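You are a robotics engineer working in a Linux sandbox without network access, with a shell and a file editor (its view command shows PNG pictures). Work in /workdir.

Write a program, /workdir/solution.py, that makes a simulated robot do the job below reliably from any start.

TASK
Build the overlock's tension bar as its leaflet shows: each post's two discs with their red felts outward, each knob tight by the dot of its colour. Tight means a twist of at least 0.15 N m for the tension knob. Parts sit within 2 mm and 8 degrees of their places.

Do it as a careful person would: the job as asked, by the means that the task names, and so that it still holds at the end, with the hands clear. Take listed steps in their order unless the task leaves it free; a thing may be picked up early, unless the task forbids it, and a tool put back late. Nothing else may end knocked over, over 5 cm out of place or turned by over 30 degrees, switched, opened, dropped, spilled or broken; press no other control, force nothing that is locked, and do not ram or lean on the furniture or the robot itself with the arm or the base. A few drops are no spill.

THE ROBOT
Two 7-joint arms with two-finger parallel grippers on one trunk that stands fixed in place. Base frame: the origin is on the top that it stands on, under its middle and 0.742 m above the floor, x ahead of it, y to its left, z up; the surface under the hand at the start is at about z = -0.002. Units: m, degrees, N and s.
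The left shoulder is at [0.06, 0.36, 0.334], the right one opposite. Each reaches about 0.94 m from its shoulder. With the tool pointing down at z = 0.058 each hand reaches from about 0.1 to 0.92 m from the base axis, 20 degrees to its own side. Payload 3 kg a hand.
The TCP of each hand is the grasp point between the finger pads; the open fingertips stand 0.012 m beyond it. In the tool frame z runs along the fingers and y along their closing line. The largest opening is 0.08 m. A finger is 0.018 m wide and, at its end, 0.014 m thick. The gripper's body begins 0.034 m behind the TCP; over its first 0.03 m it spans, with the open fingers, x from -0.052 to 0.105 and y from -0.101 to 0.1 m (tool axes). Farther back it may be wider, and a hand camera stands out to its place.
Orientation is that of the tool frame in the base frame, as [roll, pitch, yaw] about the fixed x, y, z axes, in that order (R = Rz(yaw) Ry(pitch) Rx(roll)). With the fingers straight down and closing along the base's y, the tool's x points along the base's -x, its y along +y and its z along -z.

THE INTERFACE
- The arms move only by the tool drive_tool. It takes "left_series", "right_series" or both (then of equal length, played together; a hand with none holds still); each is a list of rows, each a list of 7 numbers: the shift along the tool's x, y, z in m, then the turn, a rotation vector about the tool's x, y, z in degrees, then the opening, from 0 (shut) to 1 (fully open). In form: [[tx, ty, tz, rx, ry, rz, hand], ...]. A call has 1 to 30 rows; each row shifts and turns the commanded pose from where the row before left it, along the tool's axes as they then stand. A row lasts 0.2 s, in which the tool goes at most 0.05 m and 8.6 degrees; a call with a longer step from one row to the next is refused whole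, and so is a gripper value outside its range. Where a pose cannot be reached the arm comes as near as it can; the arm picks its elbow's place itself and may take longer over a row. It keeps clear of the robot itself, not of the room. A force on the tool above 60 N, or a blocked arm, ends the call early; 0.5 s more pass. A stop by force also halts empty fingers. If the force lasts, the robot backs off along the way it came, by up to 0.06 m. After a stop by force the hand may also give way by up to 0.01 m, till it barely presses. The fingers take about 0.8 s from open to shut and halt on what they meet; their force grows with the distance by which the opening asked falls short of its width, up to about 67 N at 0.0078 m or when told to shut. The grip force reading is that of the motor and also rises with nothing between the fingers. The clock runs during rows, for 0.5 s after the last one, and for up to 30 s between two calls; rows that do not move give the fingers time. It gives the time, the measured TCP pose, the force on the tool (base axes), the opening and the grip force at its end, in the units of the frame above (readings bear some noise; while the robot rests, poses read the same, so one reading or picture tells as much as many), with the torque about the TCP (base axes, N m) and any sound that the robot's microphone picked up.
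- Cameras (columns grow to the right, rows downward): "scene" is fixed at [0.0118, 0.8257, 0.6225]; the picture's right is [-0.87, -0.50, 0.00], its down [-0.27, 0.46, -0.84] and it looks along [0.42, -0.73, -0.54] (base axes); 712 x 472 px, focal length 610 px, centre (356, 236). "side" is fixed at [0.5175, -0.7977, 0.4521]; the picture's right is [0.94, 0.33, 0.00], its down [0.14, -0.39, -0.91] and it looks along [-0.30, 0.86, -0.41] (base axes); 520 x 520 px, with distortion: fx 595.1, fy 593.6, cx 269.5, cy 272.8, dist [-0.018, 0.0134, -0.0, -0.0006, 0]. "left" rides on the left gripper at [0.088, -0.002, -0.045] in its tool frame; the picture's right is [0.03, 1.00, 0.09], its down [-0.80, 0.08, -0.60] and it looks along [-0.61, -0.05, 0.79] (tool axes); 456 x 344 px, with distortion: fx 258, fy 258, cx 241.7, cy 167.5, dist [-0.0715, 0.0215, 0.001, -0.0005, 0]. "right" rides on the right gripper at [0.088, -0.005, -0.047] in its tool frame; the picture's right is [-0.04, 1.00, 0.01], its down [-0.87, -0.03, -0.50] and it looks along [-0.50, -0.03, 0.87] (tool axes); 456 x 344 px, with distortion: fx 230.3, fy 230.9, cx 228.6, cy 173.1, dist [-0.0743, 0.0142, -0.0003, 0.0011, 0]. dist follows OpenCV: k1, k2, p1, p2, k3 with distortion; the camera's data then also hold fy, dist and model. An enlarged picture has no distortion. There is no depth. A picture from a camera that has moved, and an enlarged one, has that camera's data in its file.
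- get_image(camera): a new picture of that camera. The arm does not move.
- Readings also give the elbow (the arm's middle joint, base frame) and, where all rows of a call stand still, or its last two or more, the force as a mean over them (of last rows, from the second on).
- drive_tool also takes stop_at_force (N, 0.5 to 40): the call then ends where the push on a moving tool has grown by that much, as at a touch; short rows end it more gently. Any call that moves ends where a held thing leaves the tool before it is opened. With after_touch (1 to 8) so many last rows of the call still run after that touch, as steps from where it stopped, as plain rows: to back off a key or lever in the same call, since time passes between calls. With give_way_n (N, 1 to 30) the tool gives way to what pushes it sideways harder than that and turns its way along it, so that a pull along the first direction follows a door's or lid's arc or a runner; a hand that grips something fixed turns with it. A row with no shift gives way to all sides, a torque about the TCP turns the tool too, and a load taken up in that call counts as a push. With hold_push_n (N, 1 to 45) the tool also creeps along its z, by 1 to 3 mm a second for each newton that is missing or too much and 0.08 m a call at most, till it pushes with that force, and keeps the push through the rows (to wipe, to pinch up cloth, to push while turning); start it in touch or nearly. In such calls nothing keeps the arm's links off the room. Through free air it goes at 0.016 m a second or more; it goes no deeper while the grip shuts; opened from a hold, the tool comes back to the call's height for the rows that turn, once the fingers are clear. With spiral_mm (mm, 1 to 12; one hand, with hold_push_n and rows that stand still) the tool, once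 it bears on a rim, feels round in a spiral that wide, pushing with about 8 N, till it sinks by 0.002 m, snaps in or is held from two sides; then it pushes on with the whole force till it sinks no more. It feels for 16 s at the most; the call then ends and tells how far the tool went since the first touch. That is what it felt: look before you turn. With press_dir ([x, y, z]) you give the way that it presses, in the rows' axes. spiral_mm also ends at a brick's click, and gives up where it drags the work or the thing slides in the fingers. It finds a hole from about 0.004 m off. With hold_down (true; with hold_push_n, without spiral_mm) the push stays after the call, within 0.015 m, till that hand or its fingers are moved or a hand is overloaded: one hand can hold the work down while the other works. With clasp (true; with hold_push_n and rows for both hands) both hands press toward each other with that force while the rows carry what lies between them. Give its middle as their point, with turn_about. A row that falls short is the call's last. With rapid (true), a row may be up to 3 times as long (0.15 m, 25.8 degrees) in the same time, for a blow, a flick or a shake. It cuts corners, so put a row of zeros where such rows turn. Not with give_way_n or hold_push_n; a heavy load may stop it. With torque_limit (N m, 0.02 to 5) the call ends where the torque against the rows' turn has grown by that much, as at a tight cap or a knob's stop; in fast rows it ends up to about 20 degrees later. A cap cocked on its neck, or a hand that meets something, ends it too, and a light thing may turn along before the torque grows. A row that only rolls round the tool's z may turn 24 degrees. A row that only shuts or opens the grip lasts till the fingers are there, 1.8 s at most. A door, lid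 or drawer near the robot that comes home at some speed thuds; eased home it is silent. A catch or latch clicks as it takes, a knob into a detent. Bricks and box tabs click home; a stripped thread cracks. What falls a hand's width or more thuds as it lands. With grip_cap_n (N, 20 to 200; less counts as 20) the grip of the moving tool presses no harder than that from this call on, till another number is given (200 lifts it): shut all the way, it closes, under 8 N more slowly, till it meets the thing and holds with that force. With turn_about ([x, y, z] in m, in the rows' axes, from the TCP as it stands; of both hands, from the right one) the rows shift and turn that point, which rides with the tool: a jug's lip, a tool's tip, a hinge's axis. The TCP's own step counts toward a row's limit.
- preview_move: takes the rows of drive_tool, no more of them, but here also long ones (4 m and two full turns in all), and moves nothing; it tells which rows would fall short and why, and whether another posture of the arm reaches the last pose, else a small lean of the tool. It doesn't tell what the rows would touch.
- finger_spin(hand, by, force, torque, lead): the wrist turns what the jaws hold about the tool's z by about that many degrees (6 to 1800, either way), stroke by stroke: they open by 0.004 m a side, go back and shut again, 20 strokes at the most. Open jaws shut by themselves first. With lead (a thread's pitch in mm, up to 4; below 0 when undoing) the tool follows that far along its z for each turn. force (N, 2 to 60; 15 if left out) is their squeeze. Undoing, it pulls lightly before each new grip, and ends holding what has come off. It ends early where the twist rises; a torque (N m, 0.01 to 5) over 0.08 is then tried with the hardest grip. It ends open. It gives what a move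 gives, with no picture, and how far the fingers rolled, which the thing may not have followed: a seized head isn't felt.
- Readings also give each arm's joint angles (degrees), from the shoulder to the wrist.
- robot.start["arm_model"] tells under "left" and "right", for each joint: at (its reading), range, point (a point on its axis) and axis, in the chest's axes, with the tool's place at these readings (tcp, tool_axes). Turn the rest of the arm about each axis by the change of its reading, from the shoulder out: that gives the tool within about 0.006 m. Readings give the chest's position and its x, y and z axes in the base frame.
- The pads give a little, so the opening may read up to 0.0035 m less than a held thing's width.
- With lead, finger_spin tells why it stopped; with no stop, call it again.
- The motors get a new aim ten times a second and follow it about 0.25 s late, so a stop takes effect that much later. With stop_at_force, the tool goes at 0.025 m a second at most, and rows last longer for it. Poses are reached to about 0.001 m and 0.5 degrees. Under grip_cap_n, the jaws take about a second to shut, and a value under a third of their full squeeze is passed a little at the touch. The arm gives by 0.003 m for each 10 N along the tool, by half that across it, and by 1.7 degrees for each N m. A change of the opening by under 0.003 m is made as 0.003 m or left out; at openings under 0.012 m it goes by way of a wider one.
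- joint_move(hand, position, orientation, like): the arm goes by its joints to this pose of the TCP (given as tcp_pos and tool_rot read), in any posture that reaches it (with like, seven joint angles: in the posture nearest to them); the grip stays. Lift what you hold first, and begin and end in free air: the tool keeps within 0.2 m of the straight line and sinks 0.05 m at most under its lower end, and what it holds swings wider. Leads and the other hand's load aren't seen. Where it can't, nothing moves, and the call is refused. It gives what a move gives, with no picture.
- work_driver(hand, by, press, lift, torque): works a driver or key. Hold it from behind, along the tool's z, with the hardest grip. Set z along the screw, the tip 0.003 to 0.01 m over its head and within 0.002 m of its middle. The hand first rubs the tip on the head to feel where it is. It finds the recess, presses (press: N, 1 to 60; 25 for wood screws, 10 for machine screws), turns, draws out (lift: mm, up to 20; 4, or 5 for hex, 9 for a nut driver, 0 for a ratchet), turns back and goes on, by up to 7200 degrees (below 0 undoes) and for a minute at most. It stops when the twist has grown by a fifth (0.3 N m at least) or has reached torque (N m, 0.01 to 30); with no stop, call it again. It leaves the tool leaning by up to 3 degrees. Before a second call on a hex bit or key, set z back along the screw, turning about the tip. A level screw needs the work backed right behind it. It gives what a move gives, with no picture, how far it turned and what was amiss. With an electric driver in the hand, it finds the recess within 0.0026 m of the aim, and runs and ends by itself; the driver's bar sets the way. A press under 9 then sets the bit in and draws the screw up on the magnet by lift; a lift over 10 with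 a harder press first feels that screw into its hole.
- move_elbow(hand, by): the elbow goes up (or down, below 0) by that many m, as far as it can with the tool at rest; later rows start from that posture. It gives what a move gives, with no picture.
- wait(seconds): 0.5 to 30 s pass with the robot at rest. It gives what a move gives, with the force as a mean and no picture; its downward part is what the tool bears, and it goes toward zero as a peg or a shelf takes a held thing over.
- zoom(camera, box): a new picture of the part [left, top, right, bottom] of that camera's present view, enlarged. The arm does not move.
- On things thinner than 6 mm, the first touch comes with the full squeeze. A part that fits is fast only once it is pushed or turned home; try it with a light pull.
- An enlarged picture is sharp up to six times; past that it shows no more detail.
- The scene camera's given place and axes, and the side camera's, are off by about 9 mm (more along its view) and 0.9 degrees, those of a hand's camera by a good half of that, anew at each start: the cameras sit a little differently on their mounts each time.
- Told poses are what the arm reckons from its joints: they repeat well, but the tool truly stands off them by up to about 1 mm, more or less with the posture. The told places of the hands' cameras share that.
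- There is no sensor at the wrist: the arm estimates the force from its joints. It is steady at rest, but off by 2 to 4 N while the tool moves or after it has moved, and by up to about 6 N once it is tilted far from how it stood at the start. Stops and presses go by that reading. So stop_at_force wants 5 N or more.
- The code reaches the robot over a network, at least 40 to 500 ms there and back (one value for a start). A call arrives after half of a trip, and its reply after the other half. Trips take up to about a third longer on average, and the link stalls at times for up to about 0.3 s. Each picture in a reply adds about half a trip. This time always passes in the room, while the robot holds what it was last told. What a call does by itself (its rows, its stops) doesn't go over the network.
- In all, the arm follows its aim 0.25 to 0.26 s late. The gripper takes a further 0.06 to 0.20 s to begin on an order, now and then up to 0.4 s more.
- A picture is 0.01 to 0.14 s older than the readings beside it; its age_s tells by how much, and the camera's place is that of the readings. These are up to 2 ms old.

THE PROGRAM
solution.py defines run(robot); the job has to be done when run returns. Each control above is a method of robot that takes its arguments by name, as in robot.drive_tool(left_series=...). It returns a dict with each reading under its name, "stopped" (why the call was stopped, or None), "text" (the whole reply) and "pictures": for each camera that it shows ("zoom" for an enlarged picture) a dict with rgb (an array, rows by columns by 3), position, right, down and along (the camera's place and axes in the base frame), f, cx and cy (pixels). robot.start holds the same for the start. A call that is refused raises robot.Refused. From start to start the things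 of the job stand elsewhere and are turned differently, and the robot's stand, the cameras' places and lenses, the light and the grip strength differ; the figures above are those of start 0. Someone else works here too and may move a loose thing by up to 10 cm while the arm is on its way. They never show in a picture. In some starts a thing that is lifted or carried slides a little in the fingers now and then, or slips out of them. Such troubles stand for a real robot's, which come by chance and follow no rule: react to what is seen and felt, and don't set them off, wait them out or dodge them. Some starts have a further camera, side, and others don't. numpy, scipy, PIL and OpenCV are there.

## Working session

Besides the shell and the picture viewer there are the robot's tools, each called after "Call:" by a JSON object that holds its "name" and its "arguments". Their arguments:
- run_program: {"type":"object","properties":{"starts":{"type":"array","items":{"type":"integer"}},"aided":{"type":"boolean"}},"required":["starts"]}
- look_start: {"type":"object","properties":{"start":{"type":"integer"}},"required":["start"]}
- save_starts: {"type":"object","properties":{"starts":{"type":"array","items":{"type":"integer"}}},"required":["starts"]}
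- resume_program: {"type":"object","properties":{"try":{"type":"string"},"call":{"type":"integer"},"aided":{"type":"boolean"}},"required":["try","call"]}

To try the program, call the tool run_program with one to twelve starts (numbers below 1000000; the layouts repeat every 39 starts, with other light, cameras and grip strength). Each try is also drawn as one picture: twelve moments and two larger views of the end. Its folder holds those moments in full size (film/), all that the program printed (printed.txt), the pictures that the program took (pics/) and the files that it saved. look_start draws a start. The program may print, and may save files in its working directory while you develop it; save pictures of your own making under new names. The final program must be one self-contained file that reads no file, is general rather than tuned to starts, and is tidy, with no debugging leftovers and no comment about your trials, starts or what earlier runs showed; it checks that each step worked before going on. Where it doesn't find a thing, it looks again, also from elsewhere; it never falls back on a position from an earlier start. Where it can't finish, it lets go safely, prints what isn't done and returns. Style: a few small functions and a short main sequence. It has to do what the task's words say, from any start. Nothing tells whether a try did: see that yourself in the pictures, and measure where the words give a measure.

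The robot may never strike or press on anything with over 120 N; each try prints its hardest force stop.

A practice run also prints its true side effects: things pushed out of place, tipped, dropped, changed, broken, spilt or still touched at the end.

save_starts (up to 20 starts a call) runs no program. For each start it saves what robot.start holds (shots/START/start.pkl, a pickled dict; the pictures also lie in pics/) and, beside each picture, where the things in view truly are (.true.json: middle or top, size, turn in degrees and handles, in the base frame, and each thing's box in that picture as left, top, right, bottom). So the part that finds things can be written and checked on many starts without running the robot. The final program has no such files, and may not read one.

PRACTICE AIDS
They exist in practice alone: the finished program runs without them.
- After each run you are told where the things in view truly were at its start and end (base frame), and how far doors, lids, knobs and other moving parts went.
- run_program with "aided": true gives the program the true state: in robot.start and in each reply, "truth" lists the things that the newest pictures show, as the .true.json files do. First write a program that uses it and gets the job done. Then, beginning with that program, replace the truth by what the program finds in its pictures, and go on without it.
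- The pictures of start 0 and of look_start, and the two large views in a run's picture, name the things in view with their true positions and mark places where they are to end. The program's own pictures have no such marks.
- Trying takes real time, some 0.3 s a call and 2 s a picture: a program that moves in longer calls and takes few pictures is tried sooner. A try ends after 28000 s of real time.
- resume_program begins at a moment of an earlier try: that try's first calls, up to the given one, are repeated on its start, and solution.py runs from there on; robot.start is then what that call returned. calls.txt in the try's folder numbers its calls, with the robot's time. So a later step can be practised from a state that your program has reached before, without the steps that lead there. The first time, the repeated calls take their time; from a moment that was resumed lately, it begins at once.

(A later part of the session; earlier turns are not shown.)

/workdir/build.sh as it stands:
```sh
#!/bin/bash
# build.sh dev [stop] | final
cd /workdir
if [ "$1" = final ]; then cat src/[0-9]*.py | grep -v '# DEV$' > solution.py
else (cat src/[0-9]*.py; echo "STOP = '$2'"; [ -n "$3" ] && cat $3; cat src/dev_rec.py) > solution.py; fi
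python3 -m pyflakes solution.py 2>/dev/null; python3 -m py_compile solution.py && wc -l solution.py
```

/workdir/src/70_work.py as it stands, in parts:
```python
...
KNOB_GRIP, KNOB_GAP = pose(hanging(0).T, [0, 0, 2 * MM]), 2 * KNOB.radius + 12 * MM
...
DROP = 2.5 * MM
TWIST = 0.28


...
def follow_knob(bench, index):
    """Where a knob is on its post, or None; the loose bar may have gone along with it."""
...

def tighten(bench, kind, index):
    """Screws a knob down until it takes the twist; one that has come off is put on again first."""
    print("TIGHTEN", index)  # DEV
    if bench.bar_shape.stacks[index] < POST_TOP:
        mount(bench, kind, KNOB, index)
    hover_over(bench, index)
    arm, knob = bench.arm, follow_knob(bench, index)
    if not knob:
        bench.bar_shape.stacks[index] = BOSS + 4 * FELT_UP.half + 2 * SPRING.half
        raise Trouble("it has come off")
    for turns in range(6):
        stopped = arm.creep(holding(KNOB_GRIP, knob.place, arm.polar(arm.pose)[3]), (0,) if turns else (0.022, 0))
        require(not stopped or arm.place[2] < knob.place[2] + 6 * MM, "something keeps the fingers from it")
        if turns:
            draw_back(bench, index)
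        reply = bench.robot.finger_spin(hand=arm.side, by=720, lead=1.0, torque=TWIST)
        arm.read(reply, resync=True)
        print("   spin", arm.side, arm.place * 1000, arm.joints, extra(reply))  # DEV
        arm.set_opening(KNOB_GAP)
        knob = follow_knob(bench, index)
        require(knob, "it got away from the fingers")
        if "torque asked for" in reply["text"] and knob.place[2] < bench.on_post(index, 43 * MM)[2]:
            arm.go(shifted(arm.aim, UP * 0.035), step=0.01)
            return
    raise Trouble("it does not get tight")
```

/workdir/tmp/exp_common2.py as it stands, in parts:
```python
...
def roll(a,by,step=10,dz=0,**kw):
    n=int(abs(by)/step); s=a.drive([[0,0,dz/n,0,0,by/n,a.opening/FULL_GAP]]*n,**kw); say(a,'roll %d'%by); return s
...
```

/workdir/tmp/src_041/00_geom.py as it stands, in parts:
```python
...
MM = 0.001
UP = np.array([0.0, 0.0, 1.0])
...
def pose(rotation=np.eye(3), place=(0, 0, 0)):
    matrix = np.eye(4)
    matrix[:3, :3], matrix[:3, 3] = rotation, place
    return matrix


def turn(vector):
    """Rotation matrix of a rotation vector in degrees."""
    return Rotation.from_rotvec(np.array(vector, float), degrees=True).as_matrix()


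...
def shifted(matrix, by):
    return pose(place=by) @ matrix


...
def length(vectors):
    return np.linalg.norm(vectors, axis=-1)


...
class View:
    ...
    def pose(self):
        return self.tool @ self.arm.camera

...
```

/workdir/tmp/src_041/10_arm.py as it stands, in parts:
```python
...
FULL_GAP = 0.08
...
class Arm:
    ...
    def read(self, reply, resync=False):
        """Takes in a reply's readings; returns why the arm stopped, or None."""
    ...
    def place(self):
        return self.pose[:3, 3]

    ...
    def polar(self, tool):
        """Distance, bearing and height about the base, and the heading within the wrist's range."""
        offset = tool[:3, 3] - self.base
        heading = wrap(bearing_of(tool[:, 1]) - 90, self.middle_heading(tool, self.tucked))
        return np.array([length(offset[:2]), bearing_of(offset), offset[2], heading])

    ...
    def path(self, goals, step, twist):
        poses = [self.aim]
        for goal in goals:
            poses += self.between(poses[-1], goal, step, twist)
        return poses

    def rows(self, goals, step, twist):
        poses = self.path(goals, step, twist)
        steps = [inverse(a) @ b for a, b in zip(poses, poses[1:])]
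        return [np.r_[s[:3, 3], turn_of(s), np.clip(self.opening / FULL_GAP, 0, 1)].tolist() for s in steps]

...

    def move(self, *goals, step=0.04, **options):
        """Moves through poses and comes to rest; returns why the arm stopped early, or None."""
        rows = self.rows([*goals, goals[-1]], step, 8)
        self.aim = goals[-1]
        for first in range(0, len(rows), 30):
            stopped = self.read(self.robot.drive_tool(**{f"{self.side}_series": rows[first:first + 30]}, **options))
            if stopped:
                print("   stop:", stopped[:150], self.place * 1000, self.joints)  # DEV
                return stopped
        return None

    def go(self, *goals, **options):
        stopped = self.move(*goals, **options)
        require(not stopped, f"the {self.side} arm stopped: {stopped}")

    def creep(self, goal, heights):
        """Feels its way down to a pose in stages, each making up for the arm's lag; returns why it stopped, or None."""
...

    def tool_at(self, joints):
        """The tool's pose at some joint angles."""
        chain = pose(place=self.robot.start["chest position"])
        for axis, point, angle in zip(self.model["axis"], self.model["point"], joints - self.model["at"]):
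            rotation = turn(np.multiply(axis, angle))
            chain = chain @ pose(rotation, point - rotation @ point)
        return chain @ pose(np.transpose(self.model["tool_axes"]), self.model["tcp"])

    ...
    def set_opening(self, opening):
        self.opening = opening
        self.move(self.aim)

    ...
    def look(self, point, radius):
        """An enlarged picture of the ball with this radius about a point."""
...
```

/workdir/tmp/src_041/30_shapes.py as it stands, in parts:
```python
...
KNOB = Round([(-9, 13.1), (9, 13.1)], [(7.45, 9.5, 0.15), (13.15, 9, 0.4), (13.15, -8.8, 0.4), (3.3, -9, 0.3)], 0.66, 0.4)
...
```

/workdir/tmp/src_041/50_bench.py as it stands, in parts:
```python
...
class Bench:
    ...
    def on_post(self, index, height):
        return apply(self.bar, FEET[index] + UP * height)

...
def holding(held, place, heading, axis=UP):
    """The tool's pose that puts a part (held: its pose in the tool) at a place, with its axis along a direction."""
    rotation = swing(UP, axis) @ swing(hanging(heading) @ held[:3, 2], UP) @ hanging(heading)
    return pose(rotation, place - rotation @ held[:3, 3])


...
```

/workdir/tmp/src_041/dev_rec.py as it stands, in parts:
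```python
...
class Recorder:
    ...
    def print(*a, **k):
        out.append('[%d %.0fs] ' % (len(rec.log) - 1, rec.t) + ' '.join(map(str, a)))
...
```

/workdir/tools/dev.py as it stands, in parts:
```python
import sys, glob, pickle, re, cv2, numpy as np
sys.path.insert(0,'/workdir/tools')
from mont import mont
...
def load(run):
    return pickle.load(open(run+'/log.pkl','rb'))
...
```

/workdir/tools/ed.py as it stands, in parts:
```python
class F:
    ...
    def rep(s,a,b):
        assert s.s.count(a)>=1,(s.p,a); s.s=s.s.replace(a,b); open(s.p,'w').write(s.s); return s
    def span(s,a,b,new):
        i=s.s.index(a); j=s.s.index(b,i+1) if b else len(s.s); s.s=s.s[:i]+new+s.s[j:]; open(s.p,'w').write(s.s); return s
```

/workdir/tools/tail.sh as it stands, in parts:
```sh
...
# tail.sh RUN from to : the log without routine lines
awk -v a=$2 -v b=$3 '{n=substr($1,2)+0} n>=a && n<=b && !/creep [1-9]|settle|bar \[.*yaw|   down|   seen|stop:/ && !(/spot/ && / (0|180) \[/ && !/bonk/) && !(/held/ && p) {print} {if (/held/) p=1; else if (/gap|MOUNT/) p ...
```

Call:
{"name": "run_program", "arguments": {"starts": [97,82,92,16], "aided": true}}

```text
start 97: the program ran to its end; ended at 1296 s after 603 calls; force stops 0; side effects: none; picture: runs/042_start97/film.png
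truly, at the start (base frame, m): tension bar middle [0.25, 0.023, 0.021], turned 71.0 degrees; tension disc middle [0.24, 0.398, 0.01], turned -77.0 degrees; tension disc middle [0.33, 0.393, 0.01], turned 73.0 degrees; needle spring middle [0.271, -0.256, 0.007], turned 81.0 degrees; tension disc middle [0.327, 0.34, 0.01], turned 70.0 degrees; tension disc middle [0.236, 0.346, 0.01], turned -110.0 degrees; needle spring middle [0.184, -0.283, 0.007], turned -88.0 degrees; tension disc middle [0.233, 0.294, 0.01], turned 96.0 degrees; tension disc middle [0.324, 0.288, 0.01], turned 74.0 degrees; looper spring middle [0.219, -0.163, 0.007], turned -17.0 degrees; tension disc middle [0.321, 0.236, 0.01], turned 93.0 degrees; tension disc middle [0.231, 0.242, 0.01], turned 67.0 degrees; looper spring middle [0.161, -0.149, -0.001], turned -91.0 degrees; tension knob middle [0.323, -0.281, 0.008], turned 26.0 degrees; tension knob middle [0.339, -0.244, 0.008], turned -46.0 degrees; tension knob middle [0.296, -0.377, 0.005], turned 68.0 degrees
truly, at the end (base frame, m): tension bar middle [0.309, 0.063, 0.021], turned -147.0 degrees; tension disc middle [0.284, 0.043, 0.023], turned -170.0 degrees; tension disc middle [0.33, 0.393, 0.01], turned 73.0 degrees; needle spring middle [0.336, 0.076, 0.037], turned 146.0 degrees; tension disc middle [0.327, 0.34, 0.01], turned 70.0 degrees; tension disc middle [0.236, 0.346, 0.01], turned -110.0 degrees; needle spring middle [0.203, -0.27, 0.007], turned -89.0 degrees; tension disc middle [0.233, 0.294, 0.01], turned 96.0 degrees; tension disc middle [0.284, 0.044, 0.027], turned -104.0 degrees; looper spring middle [0.284, 0.044, 0.037], turned -136.0 degrees; tension disc middle [0.336, 0.076, 0.023], turned -70.0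 degrees; tension disc middle [0.337, 0.077, 0.027], turned -126.0 degrees; looper spring middle [0.161, -0.149, -0.001], turned -91.0 degrees; tension knob middle [0.342, -0.271, 0.008], turned 25.0 degrees; tension knob middle [0.336, 0.077, 0.054], turned -54.0 degrees; tension knob middle [0.284, 0.043, 0.054], turned -109.0 degrees
real 1957 s [603 1296s] DONE

start 82: the program ran to its end; ended at 1135 s after 530 calls; force stops 0; side effects: none; picture: runs/042_start82/film.png
truly, at the start (base frame, m): tension bar middle [0.274, 0.033, 0.025], turned -73.0 degrees; tension disc middle [0.376, -0.134, 0.013], turned 78.0 degrees; tension disc middle [0.463, -0.116, 0.013], turned -76.0 degrees; needle spring middle [0.24, 0.23, 0.01], turned 114.0 degrees; tension disc middle [0.475, -0.166, 0.013], turned -95.0 degrees; tension disc middle [0.387, -0.185, 0.013], turned 93.0 degrees; needle spring middle [0.291, 0.297, 0.01], turned -88.0 degrees; tension disc middle [0.399, -0.236, 0.013], turned 106.0 degrees; tension disc middle [0.486, -0.216, 0.013], turned 90.0 degrees; looper spring middle [0.261, 0.339, 0.01], turned -128.0 degrees; tension disc middle [0.498, -0.267, 0.013], turned -85.0 degrees; tension disc middle [0.41, -0.287, 0.013], turned -61.0 degrees; looper spring middle [0.438, -0.321, 0.002], turned -4.0 degrees; tension knob middle [0.31, 0.403, 0.012], turned 13.0 degrees; tension knob middle [0.402, 0.247, 0.012], turned -120.0 degrees; tension knob middle [0.329, 0.241, 0.012], turned 120.0 degrees
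truly, at the end (base frame, m): tension bar middle [0.255, 0.013, 0.025], turned -34.0 degrees; tension disc middle [0.231, 0.033, 0.026], turned -119.0 degrees; tension disc middle [0.463, -0.138, 0.013], turned -71.0 degrees; needle spring middle [0.24, 0.23, 0.01], turned 114.0 degrees; tension disc middle [0.479, -0.187, 0.013], turned -90.0 degrees; tension disc middle [0.231, 0.033, 0.03], turned 79.0 degrees; needle spring middle [0.231, 0.033, 0.04], turned 32.0 degrees; tension disc middle [0.282, -0.001, 0.026], turned 105.0 degrees; tension disc middle [0.494, -0.237, 0.013], turned 95.0 degrees; looper spring middle [0.261, 0.339, 0.01], turned -128.0 degrees; tension disc middle [0.51, -0.286, 0.013], turned -81.0 degrees; tension disc middle [0.282, -0.001, 0.03], turned -79.0 degrees; looper spring middle [0.282, -0.001, 0.04], turned 7.0 degrees; tension knob middle [0.31, 0.403, 0.012], turned 13.0 degrees; tension knob middle [0.231, 0.033, 0.057], turned -162.0 degrees; tension knob middle [0.282, -0.001, 0.057], turned 142.0 degrees
real 1749 s [530 1135s] DONE

start 92: the program ran to its end; ended at 934 s after 495 calls; force stops 0; side effects: none; picture: runs/042_start92/film.png
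truly, at the start (base frame, m): tension bar middle [0.217, -0.094, 0.028], turned -179.0 degrees; tension disc middle [0.203, 0.346, 0.017], turned 71.0 degrees; tension disc middle [0.293, 0.343, 0.017], turned -81.0 degrees; needle spring middle [0.168, -0.209, 0.014], turned -138.0 degrees; tension disc middle [0.291, 0.291, 0.017], turned -107.0 degrees; tension disc middle [0.201, 0.294, 0.017], turned -103.0 degrees; needle spring middle [0.197, -0.232, 0.014], turned -74.0 degrees; tension disc middle [0.199, 0.242, 0.017], turned 77.0 degrees; tension disc middle [0.289, 0.238, 0.017], turned -64.0 degrees; looper spring middle [0.321, -0.187, 0.014], turned 151.0 degrees; tension disc middle [0.288, 0.187, 0.017], turned -96.0 degrees; tension disc middle [0.197, 0.19, 0.017], turned -95.0 degrees; looper spring middle [0.297, -0.25, 0.014], turned 11.0 degrees; tension knob middle [0.356, -0.23, 0.015], turned 40.0 degrees; tension knob middle [0.282, -0.213, 0.015], turned -133.0 degrees; tension knob middle [0.309, -0.349, 0.015], turned 134.0 degrees
truly, at the end (base frame, m): tension bar middle [0.217, -0.086, 0.028], turned 168.0 degrees; tension disc middle [0.229, 0.344, 0.017], turned 70.0 degrees; tension disc middle [0.247, -0.095, 0.034], turned 26.0 degrees; needle spring middle [0.168, -0.209, 0.014], turned -138.0 degrees; tension disc middle [0.246, -0.095, 0.03], turned -151.0 degrees; tension disc middle [0.186, -0.083, 0.034], turned 18.0 degrees; needle spring middle [0.246, -0.095, 0.044], turned -10.0 degrees; tension disc middle [0.185, -0.083, 0.03], turned -160.0 degrees; tension disc middle [0.314, 0.236, 0.017], turned -64.0 degrees; looper spring middle [0.186, -0.083, 0.044], turned 130.0 degrees; tension disc middle [0.314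, 0.185, 0.017], turned -96.0 degrees; tension disc middle [0.223, 0.188, 0.017], turned -95.0 degrees; looper spring middle [0.297, -0.25, 0.014], turned 11.0 degrees; tension knob middle [0.356, -0.23, 0.015], turned 40.0 degrees; tension knob middle [0.247, -0.095, 0.061], turned -42.0 degrees; tension knob middle [0.186, -0.082, 0.061], turned -125.0 degrees
real 1456 s [495 934s] DONE

start 16: the program ran to its end; ended at 988 s after 467 calls; force stops 0; side effects: none; picture: runs/042_start16/film.png
truly, at the start (base frame, m): tension bar middle [0.302, 0.038, 0.02], turned -65.0 degrees; tension disc middle [0.227, 0.373, 0.009], turned -83.0 degrees; tension disc middle [0.318, 0.376, 0.009], turned 101.0 degrees; needle spring middle [0.226, -0.159, -0.002], turned -47.0 degrees; tension disc middle [0.319, 0.325, 0.009], turned -85.0 degrees; tension disc middle [0.23, 0.321, 0.009], turned 98.0 degrees; needle spring middle [0.328, -0.193, 0.006], turned -78.0 degrees; tension disc middle [0.232, 0.269, 0.009], turned 102.0 degrees; tension disc middle [0.322, 0.273, 0.009], turned -63.0 degrees; looper spring middle [0.27, -0.275, 0.006], turned -159.0 degrees; tension disc middle [0.324, 0.22, 0.009], turned 83.0 degrees; tension disc middle [0.234, 0.217, 0.009], turned 87.0 degrees; looper spring middle [0.265, -0.305, 0.006], turned -158.0 degrees; tension knob middle [0.395, -0.274, 0.007], turned -123.0 degrees; tension knob middle [0.402, -0.165, 0.007], turned 56.0 degrees; tension knob middle [0.431, -0.367, -0.001], turned -97.0 degrees
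truly, at the end (base frame, m): tension bar middle [0.303, 0.036, 0.02], turned -65.0 degrees; tension disc middle [0.227, 0.373, 0.009], turned -83.0 degrees; tension disc middle [0.318, 0.376, 0.009], turned 101.0 degrees; needle spring middle [0.226, -0.159, -0.002], turned -47.0 degrees; tension disc middle [0.319, 0.325, 0.009], turned -85.0 degrees; tension disc middle [0.318, 0.01, 0.026], turned -29.0 degrees; needle spring middle [0.293, 0.066, 0.036], turned -132.0 degrees; tension disc middle [0.293, 0.065, 0.022], turned 4.0 degrees; tension disc middle [0.322, 0.273, 0.009], turned -63.0 degrees; looper spring middle [0.271, -0.278, 0.006], turned -159.0 degrees; tension disc middle [0.319, 0.01, 0.022], turned 2.0 degrees; tension disc middle [0.293, 0.065, 0.026], turned -25.0 degrees; looper spring middle [0.318, 0.009, 0.036], turned 122.0 degrees; tension knob middle [0.396, -0.279, 0.007], turned -123.0 degrees; tension knob middle [0.293, 0.066, 0.053], turned 132.0 degrees; tension knob middle [0.319, 0.01, 0.053], turned 6.0 degrees
real 1438 s [467 988s] DONE
```

```bash
cd /workdir && for s in 97 16; do echo == $s; grep " X " runs/042_start$s/out.txt | sed 's/\[[-0-9. ]*\] fingers/ fingers/; s/  */ /g; s/^\[[0-9]* [0-9]*s\] X//' | cut -c1-200 | awk '/turn/{n++; if (n%2==0 && n>10) next} /spin/{n=0} {print}'; done
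```

```text
== 97
 spin {'torque': 0.2} left fingers rolled: 720.0 strokes: 5 knob 100 bar 71 rel 29
 spin {'torque': 0.2} left fingers rolled: 720.0 strokes: 5 knob 102 bar 70 rel 32
 spin {'torque': 0.2} left fingers rolled: 626.0 strokes: 6 stopped: the twist at the wrist rose to the torque asked for knob 173 bar 57 rel 116
 open F [0.7, 0.4, -0.5] T [0.06, 0.09, -0.06]
 shut F [0.5, 0.5, 0.0] T [0.06, 0.12, -0.07] knob 173 bar 57 rel 116
 push F [-1.1, 2.8, 9.4] T [-0.08, 0.12, -0.08] [0.2378, 0.0049, 0.0559] knob 173 bar 57 rel 116
 turn 2 F [-0.9, 1.8, 9.0] T [0.16, 0.15, 0.17] [0.2378, 0.0049, 0.0559] knob 172 bar 57 rel 115
 turn 4 F [-0.8, 2.3, 10.9] T [0.15, 0.25, 0.17] [0.2378, 0.0049, 0.0559] knob 170 bar 57 rel 113
 turn 6 F [-2.2, 3.2, 10.6] T [0.22, -0.07, 0.18] [0.2379, 0.0049, 0.0558] knob 169 bar 57 rel 112
 turn 8 F [-1.9, 1.9, 10.3] T [0.08, 0.07, 0.25] [0.2385, 0.0046, 0.0558] knob 167 bar 57 rel 110
 turn 10 F [-1.4, -1.2, 10.0] T [0.47, 0.03, 0.26] [0.2387, 0.0046, 0.0558] knob 165 bar 57 rel 108
 turn 12 F [-0.6, -0.7, 10.4] T [0.51, 0.09, 0.29] [0.239, 0.0046, 0.0558] knob 164 bar 56 rel 108
 turn 14 F [0.2, 4.2, 10.8] T [-0.16, -0.08, 0.3] [0.239, 0.0046, 0.0558] knob 162 bar 56 rel 106
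 turn 16 F [-1.8, 0.7, 5.4] T [0.33, -0.33, 0.35] [0.239, 0.0046, 0.0558] knob 160 bar 56 rel 104
 turn 18 F [0.2, 1.7, 15.9] T [-0.08, 0.29, 0.36] [0.239, 0.0046, 0.0559] knob 158 bar 56 rel 102
 turn 20 F [-1.2, 0.7, 9.7] T [-0.24, 0.11, 0.38] [0.239, 0.0047, 0.0559] knob 157 bar 56 rel 101
 turn 22 F [-0.5, 1.7, 9.9] T [-0.01, 0.02, 0.35] [0.2391, 0.0044, 0.0559] knob 155 bar 56 rel 99
 turn 26 F [0.0, 0.1, 9.0] T [0.02, -0.1, 0.15] [0.2393, 0.0043, 0.0559] knob 151 bar 55 rel 96
 turn 30 F [-1.0, 0.7, 5.7] T [-0.07, -0.21, 0.39] [0.2395, 0.0044, 0.0558] knob 149 bar 54 rel 95
 turn 34 F [2.6, 2.0, 10.7] T [-0.12, 0.29, 0.26] [0.239, 0.0045, 0.0557] knob 146 bar 52 rel 94
 turn 38 F [0.9, 3.7, 11.0] T [-0.03, -0.01, 0.24] [0.2389, 0.0047, 0.0556] knob 144 bar 51 rel 93
 turn 42 F [2.1, 1.3, 10.1] T [-0.33, 0.11, 0.53] [0.2387, 0.0046, 0.0556] knob 142 bar 50 rel 92
 open F [0.4, 2.0, 2.6] T [-0.22, 0.04, -0.01] knob 142 bar 50 rel 92
 spin {} right fingers rolled: 720.0 strokes: 5 knob 31 bar 50 rel 341
 spin {} right fingers rolled: 720.0 strokes: 5 knob 32 bar 49 rel 343
 spin {} right fingers rolled: 702.0 strokes: 8 knob 32 bar -35 rel 67
 spin {} right fingers rolled: 241.0 strokes: 8 stopped: it turns too hard, or the strokes slip, at about 0.53 N m knob -135 bar 164 rel 61
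 spin {} right fingers rolled: 330.0 strokes: 8 knob -98 bar -151 rel 53
 spin {} right fingers rolled: 720.0 strokes: 7 knob -87 bar -130 rel 43
 open F [0.0, -0.7, 1.9] T [0.11, -0.09, -0.11]
 shut F [-0.9, -1.4, 3.2] T [0.27, -0.04, -0.01] knob -87 bar -130 rel 43
 push F [-2.1, -4.1, 12.7] T [0.06, 0.09, -0.01] [0.2827, 0.0435, 0.0559] knob -87 bar -130 rel 43
 turn 2 F [-1.2, -1.5, 8.1] T [0.21, -0.15, 0.32] [0.283, 0.0444, 0.056] knob -88 bar -131 rel 43
 turn 4 F [-1.0, -0.8, 7.3] T [0.12, -0.16, 0.38] [0.2833, 0.0444, 0.0558] knob -89 bar -132 rel 43
 turn 6 F [-1.2, -0.2, 8.6] T [-0.13, 0.05, 0.34] [0.2831, 0.0443, 0.0558] knob -90 bar -133 rel 43
 turn 8 F [0.8, -0.8, 9.0] T [0.02, -0.19, 0.41] [0.283, 0.0443, 0.0557] knob -91 bar -133 rel 42
 turn 10 F [-1.0, -2.1, 9.3] T [0.02, -0.02, 0.34] [0.283, 0.0443, 0.0556] knob -91 bar -133 rel 42
 turn 12 F [-2.0, -1.7, 9.3] T [0.0, -0.11, 0.3] [0.2829, 0.0443, 0.0556] knob -92 bar -133 rel 41
 turn 14 F [-2.4, -2.0, 10.4] T [-0.03, -0.08, 0.38] [0.2831, 0.0441, 0.0555] knob -92 bar -133 rel 41
 turn 16 F [1.0, -0.4, 8.2] T [-0.05, -0.03, 0.19] [0.2832, 0.044, 0.0555] knob -92 bar -133 rel 41
 turn 18 F [-1.3, -1.9, 10.2] T [-0.03, 0.0, 0.16] [0.2831, 0.0441, 0.0554] knob -92 bar -133 rel 41
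 turn 20 F [-1.1, -3.0, 9.6] T [0.2, 0.01, 0.09] [0.2832, 0.0439, 0.0553] knob -92 bar -133 rel 41
 turn 22 F [-1.2, -1.6, 9.4] T [0.1, -0.06, 0.29] [0.2831, 0.0441, 0.0553] knob -92 bar -133 rel 41
 turn 26 F [0.6, -0.8, 8.2] T [-0.18, 0.26, 0.3] [0.2833, 0.0435, 0.0554] knob -94 bar -135 rel 41
 turn 30 F [-0.3, 0.0, 9.3] T [-0.22, -0.35, 0.17] [0.2834, 0.0442, 0.0554] knob -98 bar -138 rel 40
 turn 34 F [-0.2, 0.3, 9.3] T [-0.18, 0.38, 0.29] [0.2835, 0.0438, 0.0553] knob -102 bar -141 rel 39
 turn 38 F [-2.7, -3.1, 11.7] T [0.21, -0.15, 0.34] [0.2833, 0.0441, 0.0553] knob -105 bar -144 rel 39
 turn 42 F [-1.5, -0.9, 12.9] T [0.12, 0.13, 0.54] [0.2832, 0.0439, 0.0552] knob -109 bar -147 rel 38
 open F [0.5, -0.4, 2.1] T [0.16, -0.02, -0.03] knob -109 bar -147 rel 38
== 16
 spin {'torque': 0.2} right fingers rolled: 720.0 strokes: 5 knob 51 bar -65 rel 116
 spin {'torque': 0.2} right fingers rolled: 720.0 strokes: 5 knob 52 bar -65 rel 117
 spin {'torque': 0.2} right fingers rolled: 621.0 strokes: 6 stopped: the twist at the wrist rose to the torque asked for knob 154 bar -65 rel 219
 open F [0.0, -0.1, 0.1] T [-0.06, 0.01, 0.07]
 shut F [0.0, -0.6, 0.1] T [-0.07, -0.02, 0.12] knob 154 bar -65 rel 219
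 push F [-1.5, -3.4, 8.5] T [-0.06, 0.08, 0.17] [0.293, 0.0664, 0.0556] knob 154 bar -65 rel 219
 turn 2 F [-0.9, -3.4, 7.7] T [-0.1, -0.06, 0.42] [0.2929, 0.0663, 0.0556] knob 152 bar -65 rel 217
 turn 4 F [-1.0, -5.7, 10.8] T [0.1, 0.07, 0.37] [0.2929, 0.0663, 0.0556] knob 150 bar -65 rel 215
 turn 6 F [-2.1, -4.4, 10.8] T [-0.11, -0.03, 0.37] [0.2929, 0.0663, 0.0556] knob 148 bar -65 rel 213
 turn 8 F [-4.5, -5.1, 11.4] T [-0.14, 0.03, 0.54] [0.2929, 0.0663, 0.0556] knob 147 bar -65 rel 212
 turn 10 F [-5.1, -5.1, 10.4] T [-0.16, 0.0, 0.56] [0.2929, 0.0663, 0.0555] knob 145 bar -65 rel 210
 turn 12 F [-5.6, -5.2, 11.0] T [-0.24, -0.13, 0.61] [0.2928, 0.0662, 0.0555] knob 143 bar -65 rel 208
 turn 14 F [-4.5, -5.5, 8.7] T [-0.27, -0.13, 0.5] [0.2928, 0.0662, 0.0555] knob 141 bar -65 rel 206
 turn 16 F [-4.1, -7.4, 11.9] T [0.04, -0.08, 0.48] [0.2928, 0.0662, 0.0555] knob 139 bar -65 rel 204
 turn 18 F [-3.5, -5.2, 9.3] T [-0.04, 0.02, 0.52] [0.2928, 0.0662, 0.0555] knob 137 bar -65 rel 202
 turn 20 F [-2.5, -4.4, 9.0] T [0.09, 0.06, 0.57] [0.2927, 0.0661, 0.0554] knob 135 bar -65 rel 200
 turn 22 F [-3.0, -5.1, 8.9] T [0.05, 0.06, 0.6] [0.2927, 0.0661, 0.0554] knob 133 bar -65 rel 198
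 open F [0.2, -1.2, 0.8] T [0.08, 0.09, 0.08] knob 132 bar -65 rel 197
 spin {} right fingers rolled: 720.0 strokes: 5 knob -75 bar -65 rel 350
 spin {} right fingers rolled: 720.0 strokes: 5 knob -76 bar -65 rel 349
 spin {} right fingers rolled: 632.0 strokes: 8 stopped: it turns too hard, or the strokes slip, at about 0.60 N m knob 10 bar -65 rel 75
 spin {} right fingers rolled: 2.0 strokes: 4 stopped: it turns too hard, or the strokes slip, at about 0.90 N m knob 9 bar -65 rel 74
 spin {} right fingers rolled: 2.0 strokes: 4 stopped: it turns too hard, or the strokes slip, at about 0.62 N m knob 12 bar -65 rel 77
 spin {} right fingers rolled: 9.0 strokes: 4 stopped: it turns too hard, or the strokes slip, at about 0.62 N m knob 14 bar -65 rel 79
 open F [1.5, 0.4, -2.5] T [-0.06, 0.18, 0.2]
 shut F [1.8, 0.3, -2.5] T [0.02, 0.17, 0.2] knob 14 bar -65 rel 79
 push F [-1.1, -2.9, 12.2] T [-0.46, 0.25, 0.21] [0.3198, 0.0087, 0.056] knob 14 bar -65 rel 79
 turn 2 F [0.1, -2.9, 8.8] T [0.04, 0.26, 0.61] [0.3198, 0.0087, 0.0559] knob 13 bar -65 rel 78
 turn 4 F [1.3, -3.4, 8.9] T [-0.24, 0.3, 0.52] [0.3197, 0.0086, 0.0559] knob 11 bar -65 rel 76
 turn 6 F [0.1, -5.0, 9.5] T [0.18, 0.33, 0.51] [0.3197, 0.0086, 0.0559] knob 9 bar -65 rel 74
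 turn 8 F [-0.7, -5.5, 10.9] T [0.03, 0.28, 0.62] [0.3197, 0.0086, 0.0559] knob 8 bar -65 rel 73
 turn 10 F [1.1, -3.4, 8.5] T [-0.27, 0.11, 0.76] [0.3197, 0.0086, 0.0559] knob 6 bar -65 rel 71
 open F [1.1, -0.1, -2.5] T [-0.07, 0.13, 0.14] knob 6 bar -65 rel 71
```

```bash
cd /workdir && for s in 82 92; do echo == $s; grep " X " runs/042_start$s/out.txt | sed 's/\[[-0-9. ]*\] fingers/ fingers/; s/  */ /g; s/^\[[0-9]* [0-9]*s\] X//; s/F \[[-0-9.]*, [-0-9.]*, /F /; s/\] T \[[-0-9.]*, [-0-9.]*, / T /; s/\] *\[[-0-9., ]*\]//' | cut -c1-160 | awk '/turn/{n++; if (n%3!=0 && n>4) next} /spin/{n=0} {print}'; done
```

```text
== 82
 spin {'torque': 0.2} right fingers rolled: 720.0 strokes: 5 knob 95 bar -72 rel 167
 spin {'torque': 0.2} right fingers rolled: 720.0 strokes: 5 knob 99 bar -72 rel 171
 spin {'torque': 0.2} right fingers rolled: 620.0 strokes: 6 stopped: the twist at the wrist rose to the torque asked for knob -170 bar -74 rel 264
 open F 2.2 T 0.15]
 shut F 3.0 T 0.24] knob -170 bar -74 rel 264
 push F 10.2 T 0.28 knob -170 bar -74 rel 264
 turn 2 F 11.1 T 0.42 knob -172 bar -74 rel 262
 turn 4 F 10.7 T 0.46 knob -173 bar -74 rel 261
 turn 6 F 7.2 T 0.46 knob -175 bar -74 rel 259
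 turn 8 F 7.4 T 0.45 knob -177 bar -74 rel 257
 turn 12 F 10.7 T 0.39 knob 179 bar -74 rel 253
 turn 18 F 6.9 T 0.45 knob 173 bar -74 rel 247
 turn 24 F 9.1 T 0.67 knob 168 bar -74 rel 242
 turn 30 F 11.1 T 0.61 knob 163 bar -75 rel 238
 turn 36 F 12.5 T 0.65 knob 158 bar -76 rel 234
 turn 42 F 11.8 T 0.82 knob 155 bar -76 rel 231
 open F 1.0 T 0.04] knob 155 bar -76 rel 231
 spin {} right fingers rolled: 720.0 strokes: 5 knob 32 bar -77 rel 109
 spin {} right fingers rolled: 720.0 strokes: 5 knob 31 bar -77 rel 108
 spin {} right fingers rolled: 643.0 strokes: 8 stopped: it turns too hard, or the strokes slip, at about 0.54 N m knob 118 bar -79 rel 197
 spin {} right fingers rolled: 26.0 strokes: 4 stopped: it turns too hard, or the strokes slip, at about 0.49 N m knob 87 bar -95 rel 182
 spin {} right fingers rolled: 2.0 strokes: 4 stopped: it turns too hard, or the strokes slip, at about 0.57 N m knob 90 bar -93 rel 183
 spin {} right fingers rolled: 319.0 strokes: 8 stopped: it turns too hard, or the strokes slip, at about 0.56 N m knob 143 bar -34 rel 177
 open F 0.9 T 0.03]
 shut F 0.7 T -0.06] knob 143 bar -33 rel 176
 push F 10.7 T 0.04 knob 143 bar -33 rel 176
 turn 2 F 9.3 T 0.56 knob 142 bar -34 rel 176
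 open F 0.8 T -0.01] knob 142 bar -34 rel 176
== 92
 spin {'torque': 0.2} left fingers rolled: 720.0 strokes: 5 knob -121 bar -178 rel 57
 spin {'torque': 0.2} left fingers rolled: 720.0 strokes: 5 knob -122 bar -177 rel 55
 spin {'torque': 0.2} left fingers rolled: 594.0 strokes: 6 stopped: the twist at the wrist rose to the torque asked for knob -16 bar -176 rel 160
 open F 0.2 T 0.01]
 shut F 1.3 T 0.08] knob -16 bar -176 rel 160
 push F 9.8 T -0.14 knob -16 bar -176 rel 160
 turn 2 F 11.2 T 0.23 knob -18 bar -176 rel 158
 turn 4 F 12.0 T 0.28 knob -19 bar -176 rel 157
 turn 6 F 10.1 T 0.23 knob -21 bar -176 rel 155
 turn 8 F 9.7 T 0.24 knob -23 bar -176 rel 153
 turn 12 F 12.4 T 0.4 knob -27 bar -176 rel 149
 open F 1.4 T -0.08] knob -27 bar -176 rel 149
 spin {} left fingers rolled: 720.0 strokes: 5 knob 167 bar -176 rel 343
 spin {} left fingers rolled: 720.0 strokes: 5 knob 167 bar -178 rel 345
 spin {} left fingers rolled: 632.0 strokes: 8 stopped: it turns too hard, or the strokes slip, at about 0.55 N m knob -111 bar 179 rel 70
 spin {} left fingers rolled: 2.0 strokes: 4 stopped: it turns too hard, or the strokes slip, at about 0.64 N m knob -119 bar 177 rel 64
 spin {} left fingers rolled: 14.0 strokes: 4 stopped: it turns too hard, or the strokes slip, at about 0.58 N m knob -127 bar 169 rel 64
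 spin {} left fingers rolled: 14.0 strokes: 4 stopped: it turns too hard, or the strokes slip, at about 0.63 N m knob -124 bar 168 rel 68
 open F 1.8 T -0.12]
 shut F 1.9 T -0.11] knob -124 bar 168 rel 68
 push F 12.7 T -0.1 knob -124 bar 168 rel 68
 turn 2 F 10.2 T 0.41 knob -125 bar 168 rel 67
 open F 1.0 T -0.12] knob -125 bar 168 rel 67
```

```bash
cd /workdir && cat tools/ed.py && python3 - <<'E'
import sys; sys.path.insert(0,'tools')
from ed import *
F('10').rep('''    def move(self, *goals, step=0.04, **options):''','''    def move(self, *goals, step=0.04, twist=8, **options):''')
F('10').rep('''self.rows([*goals, goals[-1]], step, 8)''','''self.rows([*goals, goals[-1]], step, twist)''')
F('70').rep('''TWIST = 0.28
''','''SEATING_TWIST, FINAL_TWIST = 0.15, 0.38
''')
F('70').rep('''def tighten(bench, kind, index):''','''def cinch(arm, knob):
    """Turns a seated knob on, pressing down so that the loose bar can't turn along; returns whether it took the final twist."""
    arm.go(holding(KNOB_GRIP, knob.place, arm.polar(arm.pose)[3] + 50))
    arm.set_opening(0)
    arm.go(*[arm.aim] * 6, hold_push_n=20)
    stopped = arm.move(arm.aim @ pose(turn(UP * 55)), twist=2, hold_push_n=20, torque_limit=FINAL_TWIST)
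    print("   cinch", stopped, arm.robot.last[arm.side + "_wrist_force"], arm.robot.last[arm.side + "_wrist_torque"])  # DEV
    arm.aim = arm.pose
    arm.set_opening(KNOB_GAP)
    return "torque" in str(stopped)


def tighten(bench, kind, index):''')
F('70').rep('''    for turns in range(6):
        stopped = arm.creep(holding(KNOB''','''    for turns in range(10):
        stopped = arm.creep(holding(KNOB''')
F('70').rep('torque=TWIST)','torque=SEATING_TWIST)')
F('70').rep('''        if "torque asked for" in reply["text"] and knob.place[2] < bench.on_post(index, 43 * MM)[2]:
''','''        if reply["stopped"] and knob.place[2] < bench.on_post(index, 42.5 * MM)[2] and cinch(arm, knob):
''')
E
python3 - <<'E'
import sys; sys.path.insert(0,'/workdir/tools')
from dev import *
log=load('/workdir/runs/041_start97'); print(repr(log[802][2]['stopped']), repr(log[798][2]['stopped']))
E
cat > tmp/exp_twist.py <<'E'
_steps, _tighten, _cinch = leaflet_steps, tighten, cinch
def leaflet_steps():
    return [s for s in _steps() if s[-1] in (0, 2)]
def rel(arm):
    arm.look(arm.place, 0.02)
    T = arm.robot.truth
    k = min((t for t in T if t['name'] == 'tension knob'), key=lambda t: length(t['centre'] - arm.place)); b = [t for t in T if t['name'] == 'tension bar'][0]
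    return 'knob %.0f bar %.0f rel %.0f %s' % (k['yaw'], b['yaw'], (k['yaw'] - b['yaw']) % 360, b['centre'])
def cinch(arm, knob):
    print("X before", rel(arm), arm.joints); r = _cinch(arm, knob); print("X after", r, rel(arm), arm.robot.last[arm.side + '_wrist_torque']); return r
def tighten(bench, kind, index):
    _tighten(bench, kind, index)
    arm = bench.arm
    arm.creep(holding(KNOB_GRIP, follow_knob(bench, index).place, arm.polar(arm.pose)[3]), (0.01, 0))
    tq = lambda r: r[arm.side + '_wrist_torque'][2]
    a = tq(bench.robot.last); arm.set_opening(0); b = tq(bench.robot.last)
    c = tq(bench.robot.drive_tool(**{arm.side + '_series': [[0] * 7] * 8}, hold_push_n=15))
    d = [tq(bench.robot.drive_tool(**{arm.side + '_series': [[0, 0, 0, 0, 0, 0.5, 0]] * 2}, hold_push_n=15)) for i in range(5)]
    arm.read(bench.robot.last, resync=True); arm.set_opening(KNOB_GAP)
    print("X measure", a, b, c, d, tq(bench.robot.last), rel(arm))
    arm.go(shifted(arm.aim, UP * 0.035), step=0.01)
E
./build.sh dev x tmp/exp_twist.py
```

```text
class F:
    def __init__(s,n):
        import glob; s.p=glob.glob('/workdir/src/'+n+'*')[0]; s.s=open(s.p).read()
    def rep(s,a,b):
        assert s.s.count(a)>=1,(s.p,a); s.s=s.s.replace(a,b); open(s.p,'w').write(s.s); return s
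    def span(s,a,b,new):
        i=s.s.index(a); j=s.s.index(b,i+1) if b else len(s.s); s.s=s.s[:i]+new+s.s[j:]; open(s.p,'w').write(s.s); return s
'the twist at the wrist rose to the torque asked for' None
1513 solution.py
```

```bash
cd /workdir && python3 - <<'E'
import sys; sys.path.insert(0,'tools')
from ed import *
F('10').rep('''    def move(self, *goals, step=0.04, twist=8, **options):''','''    def move(self, *goals, step=0.04, **options):''')
F('10').rep('''self.rows([*goals, goals[-1]], step, twist)''','''self.rows([*goals, goals[-1]], step, 8)''')
F('10').rep('''    def tool_at(self, joints):''','''    def roll(self, angles, **options):
        """Turns the hand about its own axis, by one angle a row; returns why it stopped early, or None."""
        rows = [[0, 0, 0, 0, 0, angle, self.opening / FULL_GAP] for angle in angles]
        return self.read(self.robot.drive_tool(**{f"{self.side}_series": rows}, **options), resync=True)

    def tool_at(self, joints):''')
F('70').span('''    arm.go(holding(KNOB_GRIP, knob.place, arm.polar(arm.pose)[3] + 50))''','''    arm.set_opening(KNOB_GAP)
    return "torque"''','''    arm.roll([-8] * 7)
    arm.creep(holding(KNOB_GRIP, knob.place, arm.polar(arm.pose)[3]), (0,))
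    arm.set_opening(0)
    arm.roll([0] * 6, hold_push_n=20)
    stopped = arm.roll([2] * 28, hold_push_n=20, torque_limit=FINAL_TWIST)
    print("   cinch", stopped, arm.robot.last[arm.side + "_wrist_force"], arm.robot.last[arm.side + "_wrist_torque"])  # DEV
''')
E
./build.sh dev x tmp/exp_twist.py
```

```text
1518 solution.py
```

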